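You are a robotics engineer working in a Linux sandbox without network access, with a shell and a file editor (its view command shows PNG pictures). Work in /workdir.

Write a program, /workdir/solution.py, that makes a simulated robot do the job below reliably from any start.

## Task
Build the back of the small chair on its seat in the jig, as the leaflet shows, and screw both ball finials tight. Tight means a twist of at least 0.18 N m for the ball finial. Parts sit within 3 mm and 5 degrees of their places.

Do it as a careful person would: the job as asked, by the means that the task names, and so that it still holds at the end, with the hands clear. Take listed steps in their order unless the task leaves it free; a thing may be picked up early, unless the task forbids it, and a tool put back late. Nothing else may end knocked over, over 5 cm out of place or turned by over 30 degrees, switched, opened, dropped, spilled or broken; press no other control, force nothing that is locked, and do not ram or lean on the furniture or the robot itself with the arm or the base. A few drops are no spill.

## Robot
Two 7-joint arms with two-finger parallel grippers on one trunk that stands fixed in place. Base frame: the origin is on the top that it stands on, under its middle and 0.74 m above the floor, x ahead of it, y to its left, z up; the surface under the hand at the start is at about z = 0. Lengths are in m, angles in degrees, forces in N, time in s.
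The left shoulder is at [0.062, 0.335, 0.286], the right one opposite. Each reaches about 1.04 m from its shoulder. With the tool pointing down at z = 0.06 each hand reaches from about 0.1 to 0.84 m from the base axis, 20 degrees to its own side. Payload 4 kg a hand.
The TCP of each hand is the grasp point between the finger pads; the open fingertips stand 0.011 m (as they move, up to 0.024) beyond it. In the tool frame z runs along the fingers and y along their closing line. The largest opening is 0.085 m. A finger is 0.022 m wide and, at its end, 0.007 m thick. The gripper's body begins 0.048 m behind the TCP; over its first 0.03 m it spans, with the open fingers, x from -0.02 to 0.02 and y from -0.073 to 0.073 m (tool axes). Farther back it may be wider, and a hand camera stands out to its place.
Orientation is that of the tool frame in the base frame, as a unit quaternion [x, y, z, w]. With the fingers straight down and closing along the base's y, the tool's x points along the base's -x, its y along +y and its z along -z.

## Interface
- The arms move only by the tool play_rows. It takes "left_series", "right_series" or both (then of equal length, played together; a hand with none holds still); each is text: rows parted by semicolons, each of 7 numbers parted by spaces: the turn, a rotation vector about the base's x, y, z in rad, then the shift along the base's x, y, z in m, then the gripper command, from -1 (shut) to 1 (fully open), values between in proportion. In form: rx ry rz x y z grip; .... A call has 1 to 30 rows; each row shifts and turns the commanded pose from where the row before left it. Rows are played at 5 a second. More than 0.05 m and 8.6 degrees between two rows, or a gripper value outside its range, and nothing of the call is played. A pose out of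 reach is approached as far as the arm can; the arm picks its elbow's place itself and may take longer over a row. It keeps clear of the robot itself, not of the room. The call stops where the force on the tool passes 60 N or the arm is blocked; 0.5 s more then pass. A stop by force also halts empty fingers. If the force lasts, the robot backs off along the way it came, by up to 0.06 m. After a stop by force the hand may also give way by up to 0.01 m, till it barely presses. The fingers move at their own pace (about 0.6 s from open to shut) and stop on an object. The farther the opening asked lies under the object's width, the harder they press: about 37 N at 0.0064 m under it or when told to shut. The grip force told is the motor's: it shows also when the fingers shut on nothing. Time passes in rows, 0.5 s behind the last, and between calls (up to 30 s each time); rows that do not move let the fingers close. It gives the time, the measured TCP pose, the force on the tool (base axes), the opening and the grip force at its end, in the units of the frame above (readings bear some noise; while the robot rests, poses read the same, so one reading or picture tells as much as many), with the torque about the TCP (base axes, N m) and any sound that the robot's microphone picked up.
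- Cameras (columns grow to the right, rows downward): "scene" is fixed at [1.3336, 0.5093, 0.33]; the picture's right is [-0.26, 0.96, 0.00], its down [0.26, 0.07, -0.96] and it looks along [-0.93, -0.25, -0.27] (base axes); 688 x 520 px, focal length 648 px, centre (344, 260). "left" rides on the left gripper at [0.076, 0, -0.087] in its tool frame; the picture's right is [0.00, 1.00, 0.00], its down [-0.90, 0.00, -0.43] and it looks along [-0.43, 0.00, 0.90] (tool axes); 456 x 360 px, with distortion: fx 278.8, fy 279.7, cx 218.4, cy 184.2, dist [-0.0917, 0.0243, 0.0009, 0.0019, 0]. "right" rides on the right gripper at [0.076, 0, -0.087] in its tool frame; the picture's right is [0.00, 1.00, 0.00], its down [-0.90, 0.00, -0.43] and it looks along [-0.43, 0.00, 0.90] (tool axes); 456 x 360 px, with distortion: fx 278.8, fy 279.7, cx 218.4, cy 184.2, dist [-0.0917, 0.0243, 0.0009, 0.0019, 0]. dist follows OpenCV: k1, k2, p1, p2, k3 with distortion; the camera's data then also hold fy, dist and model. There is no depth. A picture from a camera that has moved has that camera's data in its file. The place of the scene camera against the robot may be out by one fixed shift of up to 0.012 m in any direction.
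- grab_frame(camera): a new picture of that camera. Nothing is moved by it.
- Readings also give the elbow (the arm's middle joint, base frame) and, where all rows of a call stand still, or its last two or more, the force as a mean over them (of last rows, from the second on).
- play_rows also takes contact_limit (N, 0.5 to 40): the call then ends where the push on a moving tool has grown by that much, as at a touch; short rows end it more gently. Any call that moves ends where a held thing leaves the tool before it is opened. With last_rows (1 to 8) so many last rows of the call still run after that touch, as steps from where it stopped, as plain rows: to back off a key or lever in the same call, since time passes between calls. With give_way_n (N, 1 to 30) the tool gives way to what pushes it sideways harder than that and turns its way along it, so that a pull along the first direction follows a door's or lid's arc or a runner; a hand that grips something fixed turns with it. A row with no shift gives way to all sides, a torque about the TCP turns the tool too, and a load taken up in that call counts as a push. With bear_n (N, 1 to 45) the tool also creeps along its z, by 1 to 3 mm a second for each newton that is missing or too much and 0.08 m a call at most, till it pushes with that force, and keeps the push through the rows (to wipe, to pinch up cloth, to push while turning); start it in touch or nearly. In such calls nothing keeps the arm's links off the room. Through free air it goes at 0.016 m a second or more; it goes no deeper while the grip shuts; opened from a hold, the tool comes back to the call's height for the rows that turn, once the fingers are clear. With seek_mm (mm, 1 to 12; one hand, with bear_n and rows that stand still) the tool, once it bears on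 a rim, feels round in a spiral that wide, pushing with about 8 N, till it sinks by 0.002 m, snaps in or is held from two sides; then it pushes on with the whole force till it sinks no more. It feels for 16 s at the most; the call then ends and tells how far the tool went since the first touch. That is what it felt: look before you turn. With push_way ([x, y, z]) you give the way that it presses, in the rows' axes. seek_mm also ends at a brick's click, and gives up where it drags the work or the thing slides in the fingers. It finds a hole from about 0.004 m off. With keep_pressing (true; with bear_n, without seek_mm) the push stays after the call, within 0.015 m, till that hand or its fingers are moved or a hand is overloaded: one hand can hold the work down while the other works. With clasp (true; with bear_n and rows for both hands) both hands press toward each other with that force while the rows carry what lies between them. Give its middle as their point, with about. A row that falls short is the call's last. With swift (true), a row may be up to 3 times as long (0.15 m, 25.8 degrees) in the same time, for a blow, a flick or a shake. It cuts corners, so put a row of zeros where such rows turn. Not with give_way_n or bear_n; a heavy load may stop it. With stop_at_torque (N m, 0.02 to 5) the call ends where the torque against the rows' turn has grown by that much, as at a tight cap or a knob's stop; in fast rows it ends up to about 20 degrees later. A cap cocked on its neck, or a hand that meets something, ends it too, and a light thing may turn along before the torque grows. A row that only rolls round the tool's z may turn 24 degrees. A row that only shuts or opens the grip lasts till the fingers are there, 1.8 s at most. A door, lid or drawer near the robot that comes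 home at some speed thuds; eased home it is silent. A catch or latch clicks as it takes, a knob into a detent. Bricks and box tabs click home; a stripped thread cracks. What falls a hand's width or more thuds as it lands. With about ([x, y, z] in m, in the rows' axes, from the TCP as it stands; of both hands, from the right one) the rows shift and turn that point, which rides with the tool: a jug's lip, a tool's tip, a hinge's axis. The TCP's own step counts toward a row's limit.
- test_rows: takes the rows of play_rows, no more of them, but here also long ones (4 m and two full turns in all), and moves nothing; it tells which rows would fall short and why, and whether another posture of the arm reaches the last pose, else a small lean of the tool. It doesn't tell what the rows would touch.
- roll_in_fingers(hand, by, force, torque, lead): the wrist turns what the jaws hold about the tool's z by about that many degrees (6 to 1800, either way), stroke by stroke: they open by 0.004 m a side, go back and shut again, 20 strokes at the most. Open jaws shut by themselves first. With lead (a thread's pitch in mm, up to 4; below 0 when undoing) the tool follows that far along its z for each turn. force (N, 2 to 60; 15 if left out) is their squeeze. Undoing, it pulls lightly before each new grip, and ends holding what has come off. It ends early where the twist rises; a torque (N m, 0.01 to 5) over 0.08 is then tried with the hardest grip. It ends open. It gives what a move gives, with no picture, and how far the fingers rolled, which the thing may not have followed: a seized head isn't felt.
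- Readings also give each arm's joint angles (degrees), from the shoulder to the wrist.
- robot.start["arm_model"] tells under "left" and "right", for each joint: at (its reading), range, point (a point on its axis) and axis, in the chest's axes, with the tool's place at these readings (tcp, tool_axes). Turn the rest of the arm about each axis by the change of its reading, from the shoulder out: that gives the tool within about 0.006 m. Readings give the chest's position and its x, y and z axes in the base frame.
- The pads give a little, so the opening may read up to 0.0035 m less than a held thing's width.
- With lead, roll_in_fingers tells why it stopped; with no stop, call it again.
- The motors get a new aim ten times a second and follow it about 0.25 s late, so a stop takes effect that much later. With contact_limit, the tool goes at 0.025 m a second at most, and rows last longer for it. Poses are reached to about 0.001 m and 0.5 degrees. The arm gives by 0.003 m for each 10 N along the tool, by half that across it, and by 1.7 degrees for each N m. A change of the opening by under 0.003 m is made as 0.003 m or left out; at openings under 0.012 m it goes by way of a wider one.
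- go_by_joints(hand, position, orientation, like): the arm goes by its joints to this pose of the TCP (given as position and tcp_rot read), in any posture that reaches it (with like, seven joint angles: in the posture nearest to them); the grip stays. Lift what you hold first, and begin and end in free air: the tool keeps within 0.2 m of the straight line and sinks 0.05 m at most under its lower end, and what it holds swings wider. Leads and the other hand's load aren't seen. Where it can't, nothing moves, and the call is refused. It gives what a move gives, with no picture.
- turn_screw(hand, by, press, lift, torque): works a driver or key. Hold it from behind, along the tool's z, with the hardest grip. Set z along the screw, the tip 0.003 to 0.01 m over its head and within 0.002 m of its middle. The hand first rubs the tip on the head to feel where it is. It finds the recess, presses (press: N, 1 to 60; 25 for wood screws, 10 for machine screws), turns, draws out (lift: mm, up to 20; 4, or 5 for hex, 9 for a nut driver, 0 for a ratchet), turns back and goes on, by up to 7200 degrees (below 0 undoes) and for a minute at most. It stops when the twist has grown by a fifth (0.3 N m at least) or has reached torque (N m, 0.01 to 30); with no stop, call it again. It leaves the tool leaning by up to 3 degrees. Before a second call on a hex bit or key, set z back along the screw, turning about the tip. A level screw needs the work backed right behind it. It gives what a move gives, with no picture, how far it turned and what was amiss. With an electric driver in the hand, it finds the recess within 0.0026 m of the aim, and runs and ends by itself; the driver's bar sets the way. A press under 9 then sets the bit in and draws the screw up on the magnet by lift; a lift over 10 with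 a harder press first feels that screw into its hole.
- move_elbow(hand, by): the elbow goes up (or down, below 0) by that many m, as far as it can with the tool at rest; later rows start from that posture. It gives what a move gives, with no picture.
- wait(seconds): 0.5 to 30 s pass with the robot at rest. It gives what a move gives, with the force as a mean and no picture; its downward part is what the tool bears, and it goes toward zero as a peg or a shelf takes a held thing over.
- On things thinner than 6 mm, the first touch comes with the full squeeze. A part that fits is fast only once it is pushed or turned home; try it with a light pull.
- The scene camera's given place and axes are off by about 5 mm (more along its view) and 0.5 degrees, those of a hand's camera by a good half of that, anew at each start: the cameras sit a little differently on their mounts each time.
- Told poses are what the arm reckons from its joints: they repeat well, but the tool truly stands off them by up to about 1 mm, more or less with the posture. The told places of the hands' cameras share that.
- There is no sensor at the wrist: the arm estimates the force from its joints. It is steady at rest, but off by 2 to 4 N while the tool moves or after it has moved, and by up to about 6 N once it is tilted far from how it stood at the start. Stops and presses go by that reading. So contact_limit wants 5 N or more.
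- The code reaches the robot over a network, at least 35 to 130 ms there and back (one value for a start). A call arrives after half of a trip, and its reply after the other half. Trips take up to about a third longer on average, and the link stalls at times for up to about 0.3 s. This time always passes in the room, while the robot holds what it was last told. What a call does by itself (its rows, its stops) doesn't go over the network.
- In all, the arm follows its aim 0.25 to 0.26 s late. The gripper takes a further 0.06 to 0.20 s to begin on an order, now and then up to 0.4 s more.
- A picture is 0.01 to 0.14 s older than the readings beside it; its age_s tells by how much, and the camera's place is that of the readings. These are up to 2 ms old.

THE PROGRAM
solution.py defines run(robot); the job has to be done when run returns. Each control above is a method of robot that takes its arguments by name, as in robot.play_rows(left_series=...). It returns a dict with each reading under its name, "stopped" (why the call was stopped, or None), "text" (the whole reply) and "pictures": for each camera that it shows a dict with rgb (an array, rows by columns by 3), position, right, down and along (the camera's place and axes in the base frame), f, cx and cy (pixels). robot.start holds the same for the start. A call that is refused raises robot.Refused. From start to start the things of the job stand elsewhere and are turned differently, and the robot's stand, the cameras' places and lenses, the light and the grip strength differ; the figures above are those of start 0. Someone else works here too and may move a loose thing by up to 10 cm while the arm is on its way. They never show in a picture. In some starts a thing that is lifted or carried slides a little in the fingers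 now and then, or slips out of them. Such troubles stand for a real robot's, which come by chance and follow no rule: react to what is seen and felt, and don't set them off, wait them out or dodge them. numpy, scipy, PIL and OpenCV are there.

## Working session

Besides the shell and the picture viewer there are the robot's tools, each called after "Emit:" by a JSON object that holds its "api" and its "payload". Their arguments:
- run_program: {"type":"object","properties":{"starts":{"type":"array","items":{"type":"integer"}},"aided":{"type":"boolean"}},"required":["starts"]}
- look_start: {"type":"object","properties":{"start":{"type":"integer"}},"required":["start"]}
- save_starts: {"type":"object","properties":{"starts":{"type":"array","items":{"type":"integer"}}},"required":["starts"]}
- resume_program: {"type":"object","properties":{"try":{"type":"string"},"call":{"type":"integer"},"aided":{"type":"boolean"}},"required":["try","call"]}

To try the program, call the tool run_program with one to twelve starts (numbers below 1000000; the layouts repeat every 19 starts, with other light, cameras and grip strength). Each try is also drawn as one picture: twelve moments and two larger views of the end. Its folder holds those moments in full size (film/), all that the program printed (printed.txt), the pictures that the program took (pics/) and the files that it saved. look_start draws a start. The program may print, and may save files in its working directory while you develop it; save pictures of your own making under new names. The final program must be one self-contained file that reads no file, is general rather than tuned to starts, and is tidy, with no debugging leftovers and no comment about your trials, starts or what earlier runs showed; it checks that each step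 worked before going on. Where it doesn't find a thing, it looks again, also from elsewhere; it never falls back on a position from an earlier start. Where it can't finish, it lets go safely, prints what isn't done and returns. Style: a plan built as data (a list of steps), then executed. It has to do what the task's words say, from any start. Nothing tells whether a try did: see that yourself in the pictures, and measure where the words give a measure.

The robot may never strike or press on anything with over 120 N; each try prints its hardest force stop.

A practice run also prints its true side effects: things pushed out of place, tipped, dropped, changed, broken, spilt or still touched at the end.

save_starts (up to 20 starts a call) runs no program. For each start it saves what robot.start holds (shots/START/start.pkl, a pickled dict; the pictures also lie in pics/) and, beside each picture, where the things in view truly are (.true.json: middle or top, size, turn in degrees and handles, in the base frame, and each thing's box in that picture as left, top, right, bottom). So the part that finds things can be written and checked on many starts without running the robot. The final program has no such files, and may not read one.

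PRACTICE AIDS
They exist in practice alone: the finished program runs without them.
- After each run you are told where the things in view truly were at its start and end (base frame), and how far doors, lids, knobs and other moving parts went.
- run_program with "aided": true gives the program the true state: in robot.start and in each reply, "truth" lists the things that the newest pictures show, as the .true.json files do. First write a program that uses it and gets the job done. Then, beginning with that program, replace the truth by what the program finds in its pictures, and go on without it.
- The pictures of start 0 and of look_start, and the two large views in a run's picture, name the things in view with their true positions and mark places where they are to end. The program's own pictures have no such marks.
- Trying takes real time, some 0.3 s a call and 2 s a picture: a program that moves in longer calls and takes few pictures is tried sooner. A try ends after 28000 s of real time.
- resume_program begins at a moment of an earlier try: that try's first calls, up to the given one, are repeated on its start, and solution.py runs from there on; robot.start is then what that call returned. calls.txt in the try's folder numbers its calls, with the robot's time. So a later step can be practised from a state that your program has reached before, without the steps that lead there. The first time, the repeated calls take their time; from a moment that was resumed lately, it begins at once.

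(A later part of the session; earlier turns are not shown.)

```bash
cd /workdir; cat src/40_hand.py src/60_grasp.py
```

```text
# ---------------------------------------------------------------------------------- hands

OPEN = 85
PITCH = 1.0  # of the studs' thread, in mm
FIRM, PROOF = 0.3, 0.2  # the twist that a finial is given, and the one that it is then tried with, in N m


class Hand:
    """An arm with its gripper and its camera. Openings are in mm."""

    def __init__(self, robot, readings, side):
        self.robot, self.readings, self.side = robot, readings, side
        model = robot.start["arm_model"][side]
        _, shoulder, _, elbow, _, wrist, _ = np.array(model["point"])
        self.shoulder = shoulder + robot.start["chest position"]
        self.upper, self.fore, self.length = np.linalg.norm(
            np.diff([shoulder, elbow, wrist, model["tcp"]], axis=0), axis=1)
        self.stretch = self.upper + self.fore - 0.008
        self.senses = np.sign([model["axis"][0][2], np.dot(model["axis"][6], model["tool_axes"][2])])
        self.aim, self.opening = self.pose, OPEN
        self.mount = Mount()
        self.load = None

    def read(self, name):
        return np.array(self.readings[f"{self.side}_{name}"], float)

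    @property
    def pose(self):
        return shift(*self.read("position")) @ turn(Rotation.from_quat(self.read("tcp_rot")).as_rotvec())

    @property
    def width(self):
        return float(self.read("width")) / MM

    @property
    def solid(self):
        return gripper(round(self.width))

    def wrist(self, poses):
        return poses[..., :3, 3] - self.length * poses[..., :3, 2] - self.shoulder

    def wrist_angles(self, poses):
        """With the elbow up: how far the forearm is rolled, the wrist bent and the tool twisted."""
        wrist = self.wrist(poses)
        span = np.linalg.norm(wrist, axis=-1, keepdims=True)
        side = unit(np.cross(Z, wrist))
        ahead = np.minimum((self.upper ** 2 - self.fore ** 2 + span ** 2) / (2 * span), self.upper)
        elbow = ahead * unit(wrist) + np.sqrt(self.upper ** 2 - ahead ** 2) * np.cross(unit(wrist), side)
        forearm = unit(wrist - elbow)
        hinge = unit(np.cross(forearm, poses[..., :3, 2]))
        return np.degrees([np.arccos(np.clip((hinge * side).sum(-1), -1, 1)),
                           np.arccos(np.clip((forearm * poses[..., :3, 2]).sum(-1), -1, 1)),
                           np.arctan2(-(hinge * poses[..., :3, 0]).sum(-1), -(hinge * poses[..., :3, 1]).sum(-1))])

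    def ease(self, poses, twist_limit=168):
        """How far inside its limits the arm is at these poses, in degrees or mm; below 0 out of reach."""
        wrist = self.wrist(poses)
        span, out = np.linalg.norm(wrist, axis=-1), np.linalg.norm(wrist[..., :2], axis=-1)
        roll, bend, twist = self.wrist_angles(poses)
        return np.min([(self.stretch - span) / MM, (span - 0.26) / MM, (out - 0.14) / MM,
                       130 - roll, 110 - bend, bend - 12, twist_limit - np.abs(twist)], axis=0)

    def lifted(self, pose, level):
        """The pose raised toward this height, as far as the arm reaches."""
        heights = np.linspace(0, max(level - pose[2, 3], 0), 40)
        return raised(pose, heights[self.ease(raised([pose] * 40, heights), 180) >= 0].max(initial=0))

    def unwound(self, path):
        """Whether the last joint stays in its range on this way."""
        twists = np.degrees(np.unwrap(np.radians(self.wrist_angles(np.array([self.aim, *path]))[2])))
        twists += 360 * round((self.senses[1] * self.read("joint angles")[6] - twists[0]) / 360)
        return np.abs(twists).max() < max(174, abs(twists[0]) + 5) and abs(twists[-1]) < 180

    def series(self, poses):
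        rows = [(*turn_between(start, end), *(end - start)[:3, 3], 2 * self.opening / OPEN - 1)
                for start, end in zip([self.aim, *poses], poses)]
        return {f"{self.side}_series": "; ".join(" ".join(f"{v:.6f}" for v in row) for row in rows)}

    def reaches(self, path):
        sparse = path[::-math.ceil(len(path) / 30)][::-1]
        return f"{self.side} hand would fall short" not in self.robot.test_rows(**self.series(sparse))

    def call(self, control, **arguments):
        reply = getattr(self.robot, control)(**arguments)
        self.readings.update(reply)
        return reply

    def agree(self):
        """Bring the reckoned aim as near to the measured pose as the arm follows it."""
        pose = self.pose
        aim = turn(np.clip(turn_between(pose, self.aim), -0.007, 0.007)) @ pose
        aim[:3, 3] = np.clip(self.aim[:3, 3], pose[:3, 3] - 0.8 * MM, pose[:3, 3] + 0.8 * MM)
        self.aim = aim

    def play(self, poses, **options):
        """Go through these poses, one a row. Tells why the robot stopped, if it did."""
        stopped = None
        for first in range(0, len(poses), 30):
            stopped = self.call("play_rows", **self.series(poses[first:first + 30]), **options)["stopped"]
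            self.aim = poses[first:first + 30][-1]
            if stopped:
                break
        self.agree()
        if self.load and self.width < 3:
            name = self.load.kind.name
            self.load.lose()
            self.jaws(12)
            raise Setback(f"the {name} slipped out of the fingers")
        return stopped

    def follow(self, path):
        stopped = self.play(path)
        if not stopped and 2.5 * MM < apart(self.pose, path[-1])[0] < 15 * MM:
            stopped = self.play(between(self.aim, path[-1]))
        distance, angle = apart(self.pose, path[-1])
        if stopped or distance > 5 * MM or angle > 3:
            raise Setback(f"the {self.side} hand did not arrive: {stopped or 'out of reach'}")

    def move(self, goal, step=0.04):
        self.follow(between(self.aim, goal, step))

    def feel(self, goal, force, step=0.005):
        """Go gently toward the goal. Tells whether something was met on the way."""
        return bool(self.play(between(self.aim, goal, step), contact_limit=force))

    def settle(self, goal, point):
        """Work off what is left of the miss at a point of the tool; the arm takes whole mm."""
        for attempt in range(4):
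            spin = turn_between(self.pose, goal)
            spin *= (np.abs(spin) > 0.006) * (attempt == 0)
            miss = carry(goal, point) - carry(self.pose, point)
            step = np.round(miss / (1.15 * MM)) * MM * (not spin.any())
            if not (spin.any() or step.any()):
                break
            aim = turn(spin) @ self.aim
            aim[:3, 3] = self.aim[:3, 3] + step
            self.play(between(self.aim, aim))

    def jaws(self, opening):
        if opening != self.opening:
            self.opening = opening
            self.call("play_rows", **self.series([self.aim]))

    def screw(self):
        """Roll what stands between the fingers tight. Tells whether it then bears the proof twist."""
        for _ in range(5):
            reply = self.call("roll_in_fingers", hand=self.side, by=1800, force=15, lead=PITCH, torque=FIRM)
            self.aim = self.pose
            if reply["stopped"]:
                break
        self.jaws(0)
        return bool(self.play(between(self.aim, self.aim @ turn(Z, 24), angle=1.5), stop_at_torque=PROOF))

    def passes(self, room, poses, margin, sag=0.0):
        """Whether the hand, and its load even if that has slid down by sag, stay clear of the room."""
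        return all(room.clear(self.solid, pose, margin) and (not self.load or not sag or all(
            room.clear(self.load.kind.solid, raised(pose @ self.load.local, -drop), margin)
            for drop in (0, sag))) for pose in poses)

    def sweep(self, start, end, windings):
        """Poses on the way from one to the other, in an arc round the shoulder."""
        def swing(degrees):
            return shift(*self.shoulder) @ turn(Z, degrees) @ shift(*-self.shoulder)

        arc = azimuth(end[:3, 3] - self.shoulder) - azimuth(start[:3, 3] - self.shoulder)
        poses = between(start, swing(-arc) @ end, 0.02, 4.0, windings, 1 + int(abs(arc) / 2))
        return [swing(arc * (i + 1) / len(poses)) @ pose for i, pose in enumerate(poses)]

    def ways(self, goal, room, leave, come):
        """Free ways to the goal, the lowest first: up, across and down, with these shifts at the corners."""
        start, step = self.aim, 0.024 if self.load else 0.048
        for level in np.arange(min(start[2, 3], goal[2, 3]), 0.6, 0.03):
            up, down = self.lifted(start, level), self.lifted(goal, level)
            first, last = between(up, leave @ up, 0.02), between(down, come @ down, 0.02)[::-1]
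            if not self.passes(room, [down, up, *last, *first], 12 * MM, 30 * MM):
                continue
            for windings in (0, 1, -1):
                across = self.sweep(first[-1], last[0], windings)
                if not self.unwound(across):
                    continue
                across = [self.lifted(pose, level) for pose in across]
                if self.passes(room, across, 12 * MM, 30 * MM):
                    stops = [up, first[-1], *(across[:-1] if self.load else across[1:-1:2]), last[0], down]
                    path = [pose for leg in zip(stops, stops[1:]) if max(apart(*leg)) > 1e-4
                            for pose in between(*leg, step, 8.4)]
                    yield [*between(start, up, step), up, *path, down, *between(down, goal, step)]

    def go(self, goal, room, doglegs=False):
        """Take the first free way that the arm can follow. Tells whether there was one."""
        distance, angle = apart(self.pose, goal)
        if distance < 2 * MM and angle < 1:
            return True
        ways = itertools.islice(self.ways(goal, room, shift(), shift()), 3)
        if doglegs:
            legs = [shift(*0.12 * heading(bearing)) for bearing in range(0, 360, 30)]
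            ways = (way for ends in [(shift(), leg) for leg in legs] + [(leg, shift()) for leg in legs]
                    for way in itertools.islice(self.ways(goal, room, *ends), 1))
        way = next(filter(self.reaches, ways), None)
        if way:
            self.follow(way)
        return bool(way)

    def home(self, bearing):
        return shift(*self.shoulder[:2], 0.44) @ turn(Z, bearing) @ shift(0.38) @ turn(X, 180)

    def unwind(self, room):
        """Go up high, and there by the joints to the posture with the elbow up."""
        bearing = np.clip(azimuth(self.wrist(self.aim)), -55, 55)
        home = self.home(bearing)
        if not self.go(home, room):
            self.play(between(self.aim, self.lifted(self.aim, 0.44)))
        self.call("go_by_joints", hand=self.side, position=home[:3, 3].tolist(),
                  orientation=Rotation.from_matrix(home[:3, :3]).as_quat().tolist(),
                  like=[float(self.senses[0] * bearing), 10, 0, 70, 0, 100, 0])
        self.aim = home
        self.agree()

    def viewpoints(self, points, distance, room, things, earlier):
        """Poses from which the camera sees these points, and not as the earlier views did; the best first."""
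        middle, options = points.mean(0), []
        sight = unit((-0.26, 0, 0.97))
        for bearing, tilt in itertools.product(range(0, 360, 30), (20, 0, -20, -45, -65)):
            pose = turn(Z, bearing) @ turn(Y, 180 - tilt)
            pose[:3, 3] = middle - pose[:3, :3] @ (CAMERA[:3, 3] + distance * sight)
            if self.ease(pose) < 3 or not self.passes(room, [pose], 25 * MM):
                continue
            eye = pose @ CAMERA
            seen = carry(inverse(eye), points)
            across, down = (seen[:, :2] / seen[:, 2:]).T
            shown = (abs(across) < 0.72) & (down > -0.6) & ((down < 0.14) | (abs(across) < 0.25))
            shown &= ~covered(eye[:3, 3], points, things)
            fresh = min([np.linalg.norm(unit(middle - eye[:3, 3]) - unit(middle - view.pose[:3, 3]))
                         for view in earlier] + [0.9])
            score = 2 * shown.mean() + fresh - apart(self.aim, pose)[1] / 900 - abs(tilt) / 400
            options.append((score, pose))
        return [pose for _, pose in sorted(options, key=lambda option: -option[0])]
# --------------------------------------------------------------------------------- grasps

HOVER = 0.045  # how far over its grasp a hand stops for a last look

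# Where on the pads a part is taken (in mm aside of their middle and behind their tips), and the cost of that.
PAD_SPOTS = [(0, 12, 0), (0, 7, 0.4), (-4, 8, 0.5), (4, 8, 0.5), (0, 4, 1), (-7, 4, 1.5), (7, 4, 1.5),
             (0, 2.5, 1.5), (-9.3, 1.9, 2.5), (9.3, 1.9, 2.5)]

Grasp = namedtuple("Grasp", "pose width cost")  # the tool's pose in the part's frame
Hold = namedtuple("Hold", "cost grasp pose opening lead")  # a grasp as it is used on a part at this pose


@lru_cache(maxsize=None)
def grasps(kind):
    found = []
    for grip, side, tilt in itertools.product(kind.grips, (1, -1), range(0, 360, 15)):
        along = carry(turn(grip.across, tilt), X if grip.across[2] else Z)
        pose = frame(np.cross(side * grip.across, along), along, np.multiply(grip.point, MM))
        found += [Grasp(pose @ place(-x, 0, bite - fingertip(grip.width)), round(grip.width), grip.cost + cost)
                  for x, bite, cost in PAD_SPOTS]
    return found


@lru_cache(maxsize=None)
def closes(kind, index):
    """Whether the pads alone touch the part in this grasp."""
    grasp = grasps(kind)[index]
    return Room([(kind.solid, shift())]).clear(gripper(grasp.width + 3), grasp.pose, 0)


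class Stand:
    """The ways in which a hand, coming straight down, can hold a part at this pose.

    lead tells how far the part has to be lifted from there to be out of its hole, or off its posts.
    Poses of the tool near the shunned ones cost more.
    """

    def __init__(self, hand, kind, pose, things, shunned):
        room = Room(things)
        lead = next((rise for rise in range(250) if room.clear(kind.solid, raised(pose, rise * MM), -0.3 * MM)), 0)
        self.kind, self.lead = kind, lead * MM * (lead > 2)
        self.room = Room([*things, (kind.solid, pose)])
        self.poses = pose @ np.array(kind.alike)
        self.tools = self.poses[:, None] @ np.array([grasp.pose for grasp in grasps(kind)])
        tilt = np.degrees(np.arccos(np.clip(-self.tools[..., 2, 2], -1, 1)))
        lean = np.degrees(np.arcsin(np.clip(np.abs(self.tools[..., 2, 1]), 0, 1)))
        fair = (tilt < 62) & (lean < 25)
        ease = np.minimum(*(hand.ease(raised(self.tools[fair], height)) for height in (0, self.lead + HOVER)))
        self.costs = np.full(tilt.shape, np.inf)
        self.costs[fair] = np.where(ease > 0, np.clip(1 - ease / 25, 0, 1), np.inf)
        self.costs += (tilt / 30) ** 2 + (lean / 8) ** 2 + [grasp.cost / 2 for grasp in grasps(kind)]
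        for tool in shunned:
            self.costs += 5 * ((np.linalg.norm(self.tools[..., :3, 3] - tool[:3, 3], axis=-1) < 0.02)
                               & ((self.tools[..., :3, :3] * tool[:3, :3]).sum((-1, -2)) > 2.8))
        self.holds = {}

    def free(self, tool, width, opening, margin):
        shut = tool @ place(0, 0, fingertip(width) - fingertip(opening))
        return all(self.room.clear(gripper(opening), pose, margin) for pose in
                   [shut] + [raised(tool, height) for height in (0.012, 0.025, 0.05, 0.08, 0.12, 0.16, 0.2)])

    def hold(self, index):
        """The best use of a grasp here, or None."""
        if index not in self.holds:
            grasp, best = grasps(self.kind)[index], None
            for which in np.argsort(self.costs[:, index]):
                cost, tool = self.costs[which, index], self.tools[which, index]
                if cost >= (best.cost if best else np.inf) or not closes(self.kind, index):
                    break
                wide, narrow = min(grasp.width + 22, OPEN), grasp.width + 9
                if not self.free(tool, grasp.width, narrow, 1.4 * MM):
                    continue
                roomy = self.free(tool, grasp.width, wide, 1.4 * MM)
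                cost += 2 - roomy - (roomy and self.room.clear(gripper(wide), raised(tool, 6 * MM), 6 * MM))
                if not best or cost < best.cost:
                    best = Hold(cost, grasp, self.poses[which], wide if roomy else narrow, self.lead)
            self.holds[index] = best
        return self.holds[index]

    def ranked(self):
        """The holds that can be had here, the likeliest first."""
        bounds = self.costs.min(0)
        return filter(None, map(self.hold, np.argsort(bounds)[:np.isfinite(bounds).sum()]))


Route = namedtuple("Route", "cost take give")
NO_ROUTE = Route(np.inf, None, None)


def route(start, goal, limit=np.inf):
    """The best grasp that serves at both stands, if it costs less than limit."""
    bounds, best = start.costs.min(0) + goal.costs.min(0), NO_ROUTE
    for index in np.argsort(bounds):
        if bounds[index] >= min(best.cost, limit):
            break
        take = start.hold(index)
        give = take and goal.hold(index)
        if give and take.cost + give.cost < min(best.cost, limit):
            best = Route(take.cost + give.cost, take, give)
    return best


def lowest(solid, pose):
    """The middle of the lowest face, edge or corner of a solid."""
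    corners = carry(pose, solid.corners)
    return corners[corners[:, 2] < corners[:, 2].min() + 0.5 * MM].mean(0)


def laid_flat(kind, pose):
    """The turn in which a part lies on the long side that is lowest now."""
    sides = [sign * axis for axis in np.eye(3) for sign in (1, -1) if not axis @ kind.axis]
    up = max(sides, key=lambda side: pose[2, :3] @ side)
    return inverse(frame(kind.axis, up, (0, 0, 0)))


def meetings(giver, taker, first, second, spots):
    """Poses of a part at which both hands hold it in these grasps from above, the easiest first."""
    slant = inverse(frame(X + Y, -(first.pose[:3, 2] + second.pose[:3, 2]), (0, 0, 0)))
    poses = np.array([shift(*spot) @ yaw @ slant for spot in spots for yaw in half_turns(24)])
    ease = np.min([hand.ease(poses @ grasp.pose @ shift(z=-back)) for back in (0, 0.07)
                   for hand, grasp in ((giver, first), (taker, second))], axis=0)
    return poses[np.argsort(-ease)[:np.count_nonzero(ease > 5)]]
```

```bash
cd /workdir; cat src/70_cell.py
```

```text
# ------------------------------------------------------------------------------- the work

# Where a part may be laid down for a new grasp, in mm in the jig's frame.
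ON_SEAT = (0, -40, SEAT_TOP)
LAY_BYS = [(290, 0, 0), (290, 100, 0), (380, 0, 0), (0, 260, 0), ON_SEAT]

# Where a part is tried when it misses its hole: in mm across and along the closing line, the likeliest first.
# The second round tries the gaps of the first.
PECKS = [sorted(itertools.product(across, along), key=lambda at: math.hypot(at[0], 1.4 * at[1]))
         for across, along in (((0, 2.5, -2.5, 5, -5), (0, 2.5, -2.5)), ((1.25, -1.25, 3.75, -3.75),) * 2)]
ON_RIM = (0, 5.5)  # where it surely misses
SHALLOW = 0.03  # the holes are no deeper than this; the posts are taller
FINE = 1.5 * MM  # rows this short end a touch before a part slips in the fingers


class Part:
    """A part, at rest or in a hand. local is its pose in the tool frame while it is held."""

    def __init__(self, kind, pose, sure=False):
        self.kind, self.hand, self.local, self.built = kind, None, None, False
        self.misses = 0  # how often in a row it was looked for in vain
        self.leave(pose, sure)

    @property
    def pose(self):
        return self.hand.pose @ self.local if self.hand else self.rest

    def join(self, hand, local):
        self.hand, self.local, hand.load = hand, local, self

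    def leave(self, pose, sure=False):
        """It rests here now; if that isn't sure, it is looked at before it is touched."""
        if self.kind.round and abs(pose[2, 2]) < 0.95:
            pose = frame(np.cross(Z, pose[:3, 2]), pose[:3, 2], pose[:3, 3])
        if self.hand:
            self.hand.load = None
        self.hand, self.rest, self.sure, self.lost_at = None, pose, sure, None

    def lose(self):
        spot = carry(self.pose, self.kind.solid.middle)
        self.leave(self.rest)
        self.lost_at = spot

    def off(self, goal):
        """How far it is from a goal: sideways, upward (at its worse end) and in angle."""
        goal = min(goal @ np.array(self.kind.alike), key=lambda pose: apart(pose, self.pose)[1])
        miss = carry(self.pose, self.kind.ends) - carry(goal, self.kind.ends)
        angle = math.degrees(math.acos(min(self.pose[2, 2], 1))) if self.kind.round else apart(goal, self.pose)[1]
        return np.linalg.norm(miss.mean(0)[:2]), miss[np.argmax(np.abs(miss[:, 2])), 2], angle

    def sits(self, goal, thread=0.0):
        """Whether it is in its place, or has no more than its thread to go."""
        sideways, upward, angle = self.off(goal)
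        return (sideways < (4.5 if thread else 3) * MM and angle < (12 if thread else 5)
                and -4.5 * MM < upward < 2.5 * MM + thread)


class Cell:
    """The robot and what it knows of its table."""

    def __init__(self, robot):
        self.robot, readings = robot, dict(robot.start)
        self.hands = self.left, self.right = [Hand(robot, readings, side) for side in ("left", "right")]
        self.body = [(TABLE, shift()), (MAST, shift()), *((COLUMN, shift(*hand.shoulder[:2])) for hand in self.hands)]
        self.fixtures, self.parts, self.shunned, self.unknown = [], [], [], [(UNKNOWN, shift())]
        self.table = self.jig = self.rack = self.lookout = self.taken = None
        self.wayside = shift(*self.right.shoulder[:2] + (0.34, -0.12), 0.4) @ turn(Z, -20) @ turn(X, 180)

    def things(self, *without):
        return [*self.body, *self.fixtures, *((part.kind.solid, part.pose) for part in self.parts
                                              if part not in without and part.lost_at is None)]

    def room(self, hand):
        other = self.right if hand is self.left else self.left
        return Room([*self.things(hand.load), *self.unknown, (other.solid, other.pose)])

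    def stand(self, hand, part, pose, *extra):
        return Stand(hand, part.kind, pose, [*self.things(part), (ROUND_MAST, shift()), *extra], self.shunned)

    def travel(self, hand, *goals):
        """Bring a hand to the first goal that it can reach. If need be, the right arm makes way."""
        def arrives(doglegs):
            room = self.room(hand)
            return any(hand.go(goal, room, doglegs) for goal in goals)

        if abs(hand.read("joint angles")[2]) > 45 and not hand.load:
            hand.unwind(self.room(hand))
        if arrives(False):
            return
        if hand is self.left and not self.right.load and apart(self.right.pose, self.wayside)[0] > 0.01:
            self.travel(self.right, self.wayside)
            if arrives(False):
                return
        if arrives(True):
            return
        hand.unwind(self.room(hand))
        if not (arrives(False) or arrives(True)):
            raise Setback(f"the {hand.side} hand finds no free way")

    # ------------------------------------------------------------------------ looking

    def look(self, hand):
        picture = hand.call("grab_frame", camera=hand.side)["pictures"][hand.side]
        return View(picture, hand.mount, hand.pose, [(each.solid, each.pose) for each in self.hands])

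    def look_round(self, hand, points, distance, count, *without):
        views = []
        for _ in range(count):
            self.travel(hand, *hand.viewpoints(points, distance, self.room(hand), self.things(*without), views)[:6])
            views.append(self.look(hand))
        return views

    def scan(self):
        """Pictures of all that the left arm reaches: from an outer arc, then straight down from an inner."""
        self.travel(self.right, self.wayside)
        foot = self.left.shoulder * (1, 1, 0)
        eyes = [frame(heading(bearing - 90), 0.18 * heading(bearing) - Z, foot + 0.76 * heading(bearing) + 0.46 * Z)
                for bearing in (-12, 6, 24)]
        eyes += [frame(heading(bearing), -Z, foot + 0.48 * heading(bearing) + 0.54 * Z)
                 for bearing in range(38, -89, -21)]
        views = []
        for eye in eyes:
            self.travel(self.left, eye @ inverse(CAMERA))
            views.append(self.look(self.left))
        return views

    def survey(self):
        """Find the jig, the rack, the leaflet and the parts, and learn how the cameras sit."""
        self.fixtures, self.parts, self.unknown = [], [], [(UNKNOWN, shift())]
        views = self.scan()
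        self.table = find_table(views)
        guesses = find_footprint(views, JIG, 0.02, lambda view: view.wood, self.table, [])
        jig = best_fit(views, JIG, guesses, (10, 10, 0, 0, 0, 3), []).pose
        views += self.look_round(self.left, carry(jig, JIG.corners) + 0.03 * Z, 0.42, 4)
        jig = calibrate(views, jig, (5, 5, 0, 0, 0, 1))
        if jig.quality < 0.55:
            raise Setback("the jig with the seat is not to be seen")
        self.jig = jig.pose
        self.fixtures.append((JIG, self.jig))
        self.find_rack(views)
        guesses = find_footprint(views, LEAFLET, 0.0, lambda view: ~view.blue, self.table, self.things())
        guesses = [guess @ shift(x) for guess in guesses[::2] for x in np.linspace(-0.05, 0.05, 5)]
        self.fixtures.append((LEAFLET, best_fit(views, LEAFLET, guesses, (20, 20, 0, 0, 0, 5), self.things()).pose))
        points = lattice(self.table.middle, max(self.table.high - self.table.middle), (0.008, 0.016), 4 * MM)
        for kind in (RAIL, CREST, FINIAL, FINIAL):
            found = self.search(views, points, kind, [])
            self.parts.append(Part(kind, found[0].pose if found else self.jig))
            if not found:
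                self.parts[-1].lose()
        self.unknown = []
        self.post_lookout()

    def find_rack(self, views):
        def stocked(rack):
            return sum(merit(fit(views, kind.solid, rack @ pose, (1, 1, 0, 0, 0, 0), reaches=(3,)))
                       for kind, pose in RACK_HOLES)

        guesses = find_footprint(views, RACK, 0.024, lambda view: ~view.wood & ~view.blue, self.table, self.fixtures)
        found = max((fit(views, RACK, guess, (10, 10, 0, 0, 0, 3)) for guess in guesses),
                    key=lambda each: stocked(each.pose))
        self.parts = [Part(kind, found.pose @ pose, sure=True) for kind, pose in RACK_HOLES]
        found = fit(views, RACK, found.pose, (2, 2, 0, 0, 0, 1), self.things())
        if found.quality < 0.55:
            raise Setback("the rack is not to be seen")
        self.rack = found.pose
        self.fixtures.append((RACK, self.rack))
        for part, (_, pose) in zip(self.parts, RACK_HOLES):
            part.rest = self.rack @ pose

    def post_lookout(self):
        """Find the right hand a place from which it sees the chair's back, and learn how its camera sits."""
        room, back = Room(self.things()), carry(self.jig, (0, 0.095, 0.17))
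        for aside in sorted(range(-60, 61, 10), key=abs):
            sight = unit(self.jig[:3, :3] @ heading(90 + aside) - 0.36 * Z)
            self.lookout = frame(np.cross(Z, sight), sight, back - 0.4 * sight) @ turn(X, -8) @ inverse(CAMERA)
            if self.right.ease(self.lookout) > 18 and self.right.passes(room, [self.lookout], 0.03):
                break
        else:
            raise Setback("the right hand has no place to watch from")
        self.stand_back()
        views = self.look_round(self.right, carry(self.jig, JIG.corners) + 0.03 * Z, 0.36, 2)
        self.travel(self.right, self.lookout)
        views.append(self.look(self.right))
        if calibrate(views, self.jig, [0] * 6).quality < 0.5:
            raise Setback("the right camera does not see the jig")

    def search(self, views, points, kind, guesses):
        """Fits of a part of this kind to the guesses and to unknown wood, the best first."""
        known = [thing for thing in self.things() if thing[0] not in (TABLE, JIG, RACK)]
        lumps = find_lumps(views, points, self.table, self.jig, known)
        found = [best_fit(views, kind.solid, poses, [10] * 6, self.things())
                 for poses in [[guess] for guess in guesses] + [poses_in(kind, lump) for lump in lumps]]
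        return sorted((each for each in found if each.quality > 0.55 and merit(each) > 15), key=merit, reverse=True)

    def confirm(self, part, goal):
        """Look closely at where a part is thought to be. Tells whether it is there."""
        kind, solid = part.kind, part.kind.solid
        points = carry(part.pose, solid.skin[::len(solid.skin) // 40])
        views = self.look_round(self.left, points, 0.17 + 0.4 * kind.size.max(), 3, part)
        found = best_fit(views, solid, likenesses(kind, part.pose), [6] * 3 + [10] * 3, self.things(part))
        enough = 0.45 if Part(kind, found.pose).sits(goal) else max(0.65 - 0.03 * part.misses, 0.48)
        if found.quality < enough or found.count < 0.6 * kind.size.max() / solid.spacing:
            part.misses += 1
            part.lose()
            return False
        part.leave(found.pose, sure=True)
        part.misses = 0
        flat = bedded(kind, part.pose)
        if np.abs(carry(flat, solid.corners) - carry(part.pose, solid.corners)).max() < 4 * MM:
            lying = fit(views, solid, flat, (2, 2, 0, 0, 0, 3), self.things(part), shift(*carry(flat, solid.middle)))
            if lying.quality > found.quality - 0.15:
                part.leave(lying.pose, sure=True)
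        return True

    def locate(self, part, goal):
        """Find a part: where it was, then round the spot where it was lost, then all over the table."""
        self.travel(self.right, self.wayside)
        if part.lost_at is None and self.confirm(part, goal):
            return
        spot, guesses = part.lost_at * (1, 1, 0) + 0.03 * Z, [part.rest, goal]
        around = spot + 0.13 * np.array([heading(bearing) for bearing in range(0, 360, 30)])
        for look, points in (
                (lambda: self.look_round(self.left, around, 0.4, 4),
                 lattice(spot, 0.3, np.arange(0.004, 0.15, 0.004), 4 * MM)),
                (self.scan, lattice(self.table.middle, max(self.table.high - self.table.middle),
                                    np.arange(0.005, 0.06, 0.005), 5 * MM))):
            for found in self.search(look(), points, part.kind, guesses)[:2]:
                part.leave(found.pose)
                if self.confirm(part, goal):
                    return
        part.lost_at = spot
        raise Setback(f"the {part.kind.name} is nowhere to be seen")

    def watch(self, part):
        """See with both cameras whether a part has slid or swung in the fingers, by more than they may err."""
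        tool, kind = part.hand.pose, part.kind
        down = unit(tool[:3, :3] @ (-tool[2, :3] * (1, 0, 1)))
        guesses = [shift(*down * slide * MM) @ part.pose for slide in range(-5, 50, 5)]
        views = {hand: self.look(hand) for hand in self.hands}
        found = best_fit([*views.values()], kind.solid, guesses, (4, 0, 4, 0, 3, 0),
                         self.things(part), tool @ place(0, 0, 12), (6, 4, 3, 2, 2))
        moves = carry(found.pose, kind.ends) - carry(part.pose, kind.ends)
        slide = down * (moves.mean(0) @ down)
        if found.quality > 0.5 and np.linalg.norm(moves - slide, axis=1).max() > 4 * MM:
            part.local = inverse(tool) @ found.pose
        elif found.quality > 0.5 and np.linalg.norm(slide) > 3 * MM:
            part.local = inverse(tool) @ shift(*slide) @ part.pose
        if kind is POST and part.local[2, 2] < -0.9:  # it may have rolled, which shows only from above
            found = best_fit([views[part.hand]], kind.solid, [part.pose @ turn(Z, roll) for roll in (0, -12, 12)],
                             (2, 2, 3, 0.5, 0.5, 8), self.things(part), reaches=(4, 3, 2, 2))
            roll = math.degrees(turn_between(part.pose, found.pose)[2])
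            if found.quality > 0.6 and abs(roll) > 1.5:
                part.local = part.local @ turn(Z, roll)

    def inspect(self, part, goal, thread=0.0):
        """See where a part is that was left at its goal: at a glance, and closely if there is any doubt."""
        self.travel(self.right, self.lookout)
        guesses = [raised(goal, height * MM) for height in (0, 5, 10)]
        found = best_fit([self.look(self.right), self.look(self.left)], part.kind.solid, guesses,
                         (0.5, 0.5, 4, 0.5, 0.5, 0.5), self.things(part), reaches=(4, 3, 2, 2))
        if found.quality > 0.48:
            part.leave(found.pose, sure=True)
        if not (part.sure and part.sits(goal, thread)):
            self.locate(part, goal)

    # ----------------------------------------------------------------------- handling

    def withdraw(self, hand):
        """Go straight up till the fingers are free to open, and open them."""
        room = self.room(hand)
        for height in np.arange(0.04, 0.3, 0.02):
            high = hand.lifted(hand.aim, hand.aim[2, 3] + height)
            if room.clear(gripper(OPEN), high, 15 * MM):
                break
        hand.move(high, 0.015)
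        hand.jaws(OPEN)

    def shut_on(self, hand, part, hold):
        """Close the fingers on a part. They centre and align it, but for what lies in the pads' plane."""
        miss = inverse(hand.pose) @ hold.pose @ hold.grasp.pose
        hand.jaws(0)
        if not -6.5 < hand.width - hold.grasp.width < 4:
            hand.jaws(hold.opening)
            raise Setback(f"the fingers did not close on the {part.kind.name} as they should")
        return shift(miss[0, 3], 0, miss[2, 3]) @ turn(Y * miss[0, 2]) @ inverse(hold.grasp.pose)

    def reach_for(self, hand, part, hold):
        """Bring the open fingers round a part, after a last look that it is still there."""
        hand.jaws(hold.opening)
        self.travel(hand, raised(hold.pose @ hold.grasp.pose, HOVER))
        part.sure = False
        found = fit([self.look(hand)], part.kind.solid, hold.pose, (1, 1, 0.3, 0.3, 0.3, 0.3), self.things(part))
        if found.count > 15 and (found.quality < 0.4 or apart(found.pose, hold.pose)[0] > 3.5 * MM):
            raise Setback(f"the {part.kind.name} is no longer where it was")
        tool = hold.pose @ hold.grasp.pose
        hand.settle(raised(tool, HOVER), 12 * MM * Z)
        hand.feel(raised(hand.aim, tool[2, 3] - hand.pose[2, 3]), 8)
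        if hand.pose[2, 3] - tool[2, 3] > 3 * MM:
            raise Setback(f"the fingers met something over the {part.kind.name}")

    def pick(self, hand, part, hold):
        self.reach_for(hand, part, hold)
        part.join(hand, self.shut_on(hand, part, hold))
        self.taken = hold
        hand.move(raised(hand.aim, hold.lead + 0.02), 0.008)

    def lower(self, hand, part, hold, aside):
        """Bring a held part down, so far aside of its goal, till it bears. Tells how high it then stands."""
        def height():
            return part.pose[2, 3] - hold.pose[2, 3]

        tool = hold.pose @ inverse(part.local)
        tool[:3, 3] += (aside[0] * np.cross(tool[:3, 1], Z) + aside[1] * tool[:3, 1]) * MM
        over = hand.lifted(tool, tool[2, 3] + hold.lead + min(height() + 4 * MM, HOVER))
        hand.move(raised(hand.aim, over[2, 3] - hand.aim[2, 3]), 0.008)
        hand.move(over)
        hand.settle(over, part.local[:3, 3])
        hand.feel(raised(hand.aim, -height() - 0.012), *((9, 0.003) if hold.lead > SHALLOW else (6, FINE)))
        if aside is not ON_RIM and 1.5 * MM < height() < hold.lead - 1.2 * MM < SHALLOW:
            hand.feel(raised(hand.aim, -height() - 2 * MM), 10, FINE)
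        return height()

    def insert(self, hand, part, hold, pecks):
        """Peck round till a part goes in. Each touch on the rim of a shallow hole tells anew how it is held."""
        if not 0 < hold.lead < SHALLOW:
            return any(self.lower(hand, part, hold, aside) < 5 * MM or not hold.lead for aside in pecks)
        for aside in [ON_RIM, *pecks, pecks[0]]:
            height = self.lower(hand, part, hold, aside)
            if aside is not ON_RIM and hold.lead - height > min(0.6 * hold.lead, 5 * MM):
                return True
            part.local = inverse(hand.pose) @ raised(part.pose, hold.lead - height)
        return False

    def put(self, hand, part, hold, watched=False):
        """Set a held part down, or push it home, and let it go."""
        for pecks in PECKS:
            tool = hold.pose @ inverse(part.local)
            self.travel(hand, hand.lifted(tool, tool[2, 3] + hold.lead + HOVER))
            if watched:
                self.travel(self.right, self.lookout)
                self.watch(part)
            if self.insert(hand, part, hold, pecks):
                break
        else:
            raise Setback(f"the {part.kind.name} does not go in")
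        part.leave(hold.pose)
        hand.jaws(hold.opening)
        self.withdraw(hand)

    def free_holes(self, part):
        """The poses that the rack has free for a part."""
        room = Room([thing for thing in self.things(part) if thing[0] is not RACK])
        return [self.rack @ pose for kind, pose in RACK_HOLES
                if kind is part.kind and room.clear(kind.solid, self.rack @ pose, 2 * MM)]

    def lay_bys(self, part, lying, spot):
        """The poses in which a part, turned like this, lies clear at a spot on the table or the seat."""
        solid, room = part.kind.solid, Room(self.things(part))
        lying = lying @ shift(*-solid.middle)
        lying = raised(lying, -carry(lying, solid.corners)[:, 2].min())
        poses = [self.jig @ place(*spot) @ yaw @ lying for yaw in half_turns(12)]
        return [pose for pose in poses if room.clear(solid, raised(pose, 0.011), 0.01) and (
            np.abs(carry(inverse(self.jig) @ pose, solid.corners)[:, 1]).max() < 0.13 if spot is ON_SEAT
            else self.table.within(carry(pose, solid.corners), -0.04).all())]

    def detour(self, hand, part, end):
        """This hand's way to a stand from which the left can take a part on: a hole in the rack, or a lay-by."""
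        start, lying = self.stand(hand, part, part.pose), laid_flat(part.kind, part.pose)
        holes = [self.stand(self.left, part, pose) for pose in self.free_holes(part)]
        way, least = NO_ROUTE, np.inf
        for poses in itertools.chain([self.free_holes(part)], (self.lay_bys(part, lying, spot) for spot in LAY_BYS)):
            for pose in poses:
                first = route(start, self.stand(hand, part, pose), least)
                if first.take:
                    stop = self.stand(self.left, part, pose)
                    onward = min(route(stop, stand, least - first.cost).cost + extra for stand, extra in
                                 [(end, 0)] + [(hole, 10) for hole in holes if not stop.lead])
                    if first.cost + onward < least:
                        way, least = first, first.cost + onward
            if least < 14:
                break
        return way

    def nudge(self, part):
        """Drag a part that no grasp fits toward the open, under the tips of the shut fingers."""
        hand, solid, room = self.left, part.kind.solid, Room(self.things(part))
        tips = place(0, 0, -fingertip(0))
        above = raised(part.pose @ shift(*solid.middle), 0.2)[:3, 3]
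        top = above - Z * solid.depth(carry(inverse(part.pose), above), -part.pose[2:3, :3])
        options = []
        for way in map(heading, range(0, 360, 30)):
            stages = [raised(shift(*way * run * MM) @ part.pose, 3 * MM) for run in (8, 16, 24)]
            if not (all(room.clear(solid, pose, 0) for pose in stages)
                    and self.table.within(carry(stages[-1], solid.middle)[None], -0.03).all()):
                continue
            hold = next(self.stand(hand, part, raised(stages[-1], -3 * MM)).ranked(), None)
            for lean, yaw in itertools.product((25, 0, 45, -25), half_turns(4)):
                tool = frame(way, -Z, top) @ turn(Y, -lean) @ yaw @ tips
                tool[:3, 3] += top - 3 * MM * way - lowest(gripper(0), tool)
                poses = [raised(tool, height * MM) for height in (-2, 20, 45, 100)] + [shift(*way * 0.03) @ tool]
                if hand.ease(np.array(poses)).min() > 0 and all(room.clear(gripper(0), pose, MM) for pose in poses):
                    options.append(((hold.cost if hold else 30) + abs(lean - 25) / 20, tool, way))
        if not options:
            raise Setback(f"there is no way to grasp the {part.kind.name}")
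        _, tool, way = min(options, key=lambda option: option[0])
        hand.jaws(0)
        self.travel(hand, raised(tool, HOVER))
        hand.feel(raised(tool, -4 * MM), 6, FINE)
        hand.feel(raised(shift(*way * 0.03) @ hand.aim, -1.5 * MM), 15, 2 * MM)
        part.leave(shift(*way * 0.02) @ part.pose)
        self.withdraw(hand)

    def roll_over(self, part):
        """Turn a fallen rail by a quarter toward upright: the right hand takes it over and sets it down."""
        kind, (giver, taker) = part.kind, self.hands
        start = self.stand(giver, part, part.pose)
        lying = turn(X, 90) if part.pose[2, 2] < -0.7 else shift()
        rests = [self.stand(taker, part, pose) for pose in self.lay_bys(part, lying, ON_SEAT)]
        gives = sorted((hold for rest in rests for hold in itertools.islice(rest.ranked(), 40)), key=lambda hold: hold.cost)
        room, spots = Room(self.things(part)), [carry(self.jig, (0, -0.1, z)) for z in (0.17, 0.25)]
        for take, give in itertools.product(itertools.islice(start.ranked(), 12), gives):
            first, second = take.grasp, give.grasp
            if abs(first.pose[:3, 2] @ second.pose[:3, 2]) > 0.3 or not all(
                    Room([(gripper(first.width + 30), first.pose @ shift(z=-away))]).clear(
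                        gripper(OPEN), second.pose @ shift(z=-back), 8 * MM)
                    for away, back in ((0, 0), (0, 0.03), (0, 0.06), (0.03, 0), (0.06, 0))):
                continue
            for pose in meetings(giver, taker, first, second, spots):
                if room.clear(kind.solid, pose, 0.04) and all(
                        room.clear(gripper(OPEN), pose @ grasp.pose, 0.02) for grasp in (first, second)):
                    self.hand_over(part, take, pose, give)
                    return True
        return False

    def hand_over(self, part, take, meeting, give):
        giver, taker = self.hands
        self.pick(giver, part, take)
        self.travel(giver, meeting @ take.grasp.pose)
        self.travel(taker, meeting @ give.grasp.pose @ shift(z=-0.07))
        self.watch(part)
        taker.move(part.pose @ give.grasp.pose @ shift(z=-0.045))
        if taker.feel(part.pose @ give.grasp.pose, 8):
            raise Setback(f"the right hand met the {part.kind.name} too early")
        local = self.shut_on(taker, part, give._replace(pose=part.pose, opening=OPEN))
        giver.load = None
        part.join(taker, local)
        self.taken = give
        giver.jaws(min(take.grasp.width + 30, OPEN))
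        giver.move(giver.aim @ shift(z=-0.07), 0.015)
        giver.jaws(OPEN)
        self.stand_back()
        self.put(taker, part, give)

    def stand_back(self):
        self.travel(self.left, self.left.home(azimuth(carry(self.jig, (0.35, 0.1, 0)) - self.left.shoulder)))

    @contextmanager
    def trying(self, part, hold):
        """If what follows fails, other than by a slip, this pose of the tool is shunned from then on."""
        try:
            yield
        except Setback:
            if part.lost_at is None:
                self.shunned.append(hold.pose @ hold.grasp.pose)
            raise

    def shift_part(self, hand, part, way, watched=False):
        with self.trying(part, way.take):
            self.pick(hand, part, way.take)
        with self.trying(part, way.give):
            self.put(hand, part, way.give, watched)

    def bring(self, part, goal):
        """Take a part to its goal, or, where no grasp serves at both ends, a step nearer."""
        start = self.stand(self.left, part, part.pose, (self.right.solid, self.right.pose))
        end = self.stand(self.left, part, goal, (self.right.solid, self.lookout))
        way = route(start, end)
        if way.take:
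            self.shift_part(self.left, part, way, watched=True)
            return True
        self.travel(self.right, self.wayside)
        if part.kind.axis[0] and part.pose[2, 2] < 0.7 and self.roll_over(part):
            return False
        for hand in self.hands:
            way = self.detour(hand, part, end)
            if way.take:
                if hand is self.right:
                    self.stand_back()
                self.shift_part(hand, part, way)
                return False
        part.sure = False
        self.nudge(part)
        return False

    def set_in(self, part, goal, thread=0.0):
        """Get a part to sit at its goal, or by its thread's length over it."""
        for _ in range(6):
            if not part.sure:
                self.locate(part, goal)
            if part.sits(goal, thread):
                return
            if self.bring(part, raised(goal, thread)):
                self.inspect(part, goal, thread)
        raise Setback(f"the {part.kind.name} does not come to sit in its place")

    # -------------------------------------------------------------------------- steps

    def next_part(self, kind, goal):
        """The loose part of this kind that is to be found again, or else the nearest."""
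        return min((part for part in self.parts if part.kind is kind and not part.built),
                   key=lambda part: (part.lost_at is None, apart(part.pose, goal)[0]))

    def build(self, kind, spot):
        goal = self.jig @ place(*spot)
        part = self.next_part(kind, goal)
        self.set_in(part, goal)
        part.leave(goal, sure=True)
        part.built = True

    def screw_on(self, kind, spot, thread):
        goal, hand = self.jig @ place(*spot), self.left
        part = self.next_part(kind, goal)
        self.set_in(part, goal, thread * MM)
        hold = next(self.stand(hand, part, raised(goal, np.clip(part.off(goal)[1], 0, thread * MM))).ranked(), None)
        if not hold:
            raise Setback(f"the {kind.name} is out of reach")
        with self.trying(part, hold):
            self.reach_for(hand, part, hold)
            tight = hand.screw()
            hand.jaws(hold.opening)
            self.withdraw(hand)
            self.inspect(part, goal)
            if not (tight and part.sits(goal)):
                raise Setback(f"the {kind.name} is not tight")
        part.leave(goal, sure=True)
        part.built = True

    def check(self):
        """Look the whole back over once more."""
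        self.travel(self.right, self.wayside)
        views = self.look_round(self.left, np.vstack([carry(part.pose, part.kind.ends) for part in self.parts]), 0.38, 3)
        for part in self.parts:
            found = fit(views, part.kind.solid, part.pose, (1, 1, 3, 1, 1, 1), self.things(part))
            if found.quality < 0.42 or not Part(part.kind, found.pose).sits(part.pose):
                raise Setback(f"a {part.kind.name} is not seen in its place")

    def let_go(self):
        """Empty the hands safely: what they hold goes back to where it came from, or down till it touches."""
        for hand in self.hands:
            part = hand.load
            try:
                if part:
                    self.put(hand, part, self.taken)
            except (Setback, self.robot.Refused):
                if hand.load:
                    part.lose()
                    hand.feel(raised(hand.aim, -0.3), 8)
                    hand.jaws(round(hand.width) + 10)
            if hand.opening < OPEN:
                self.withdraw(hand)
```

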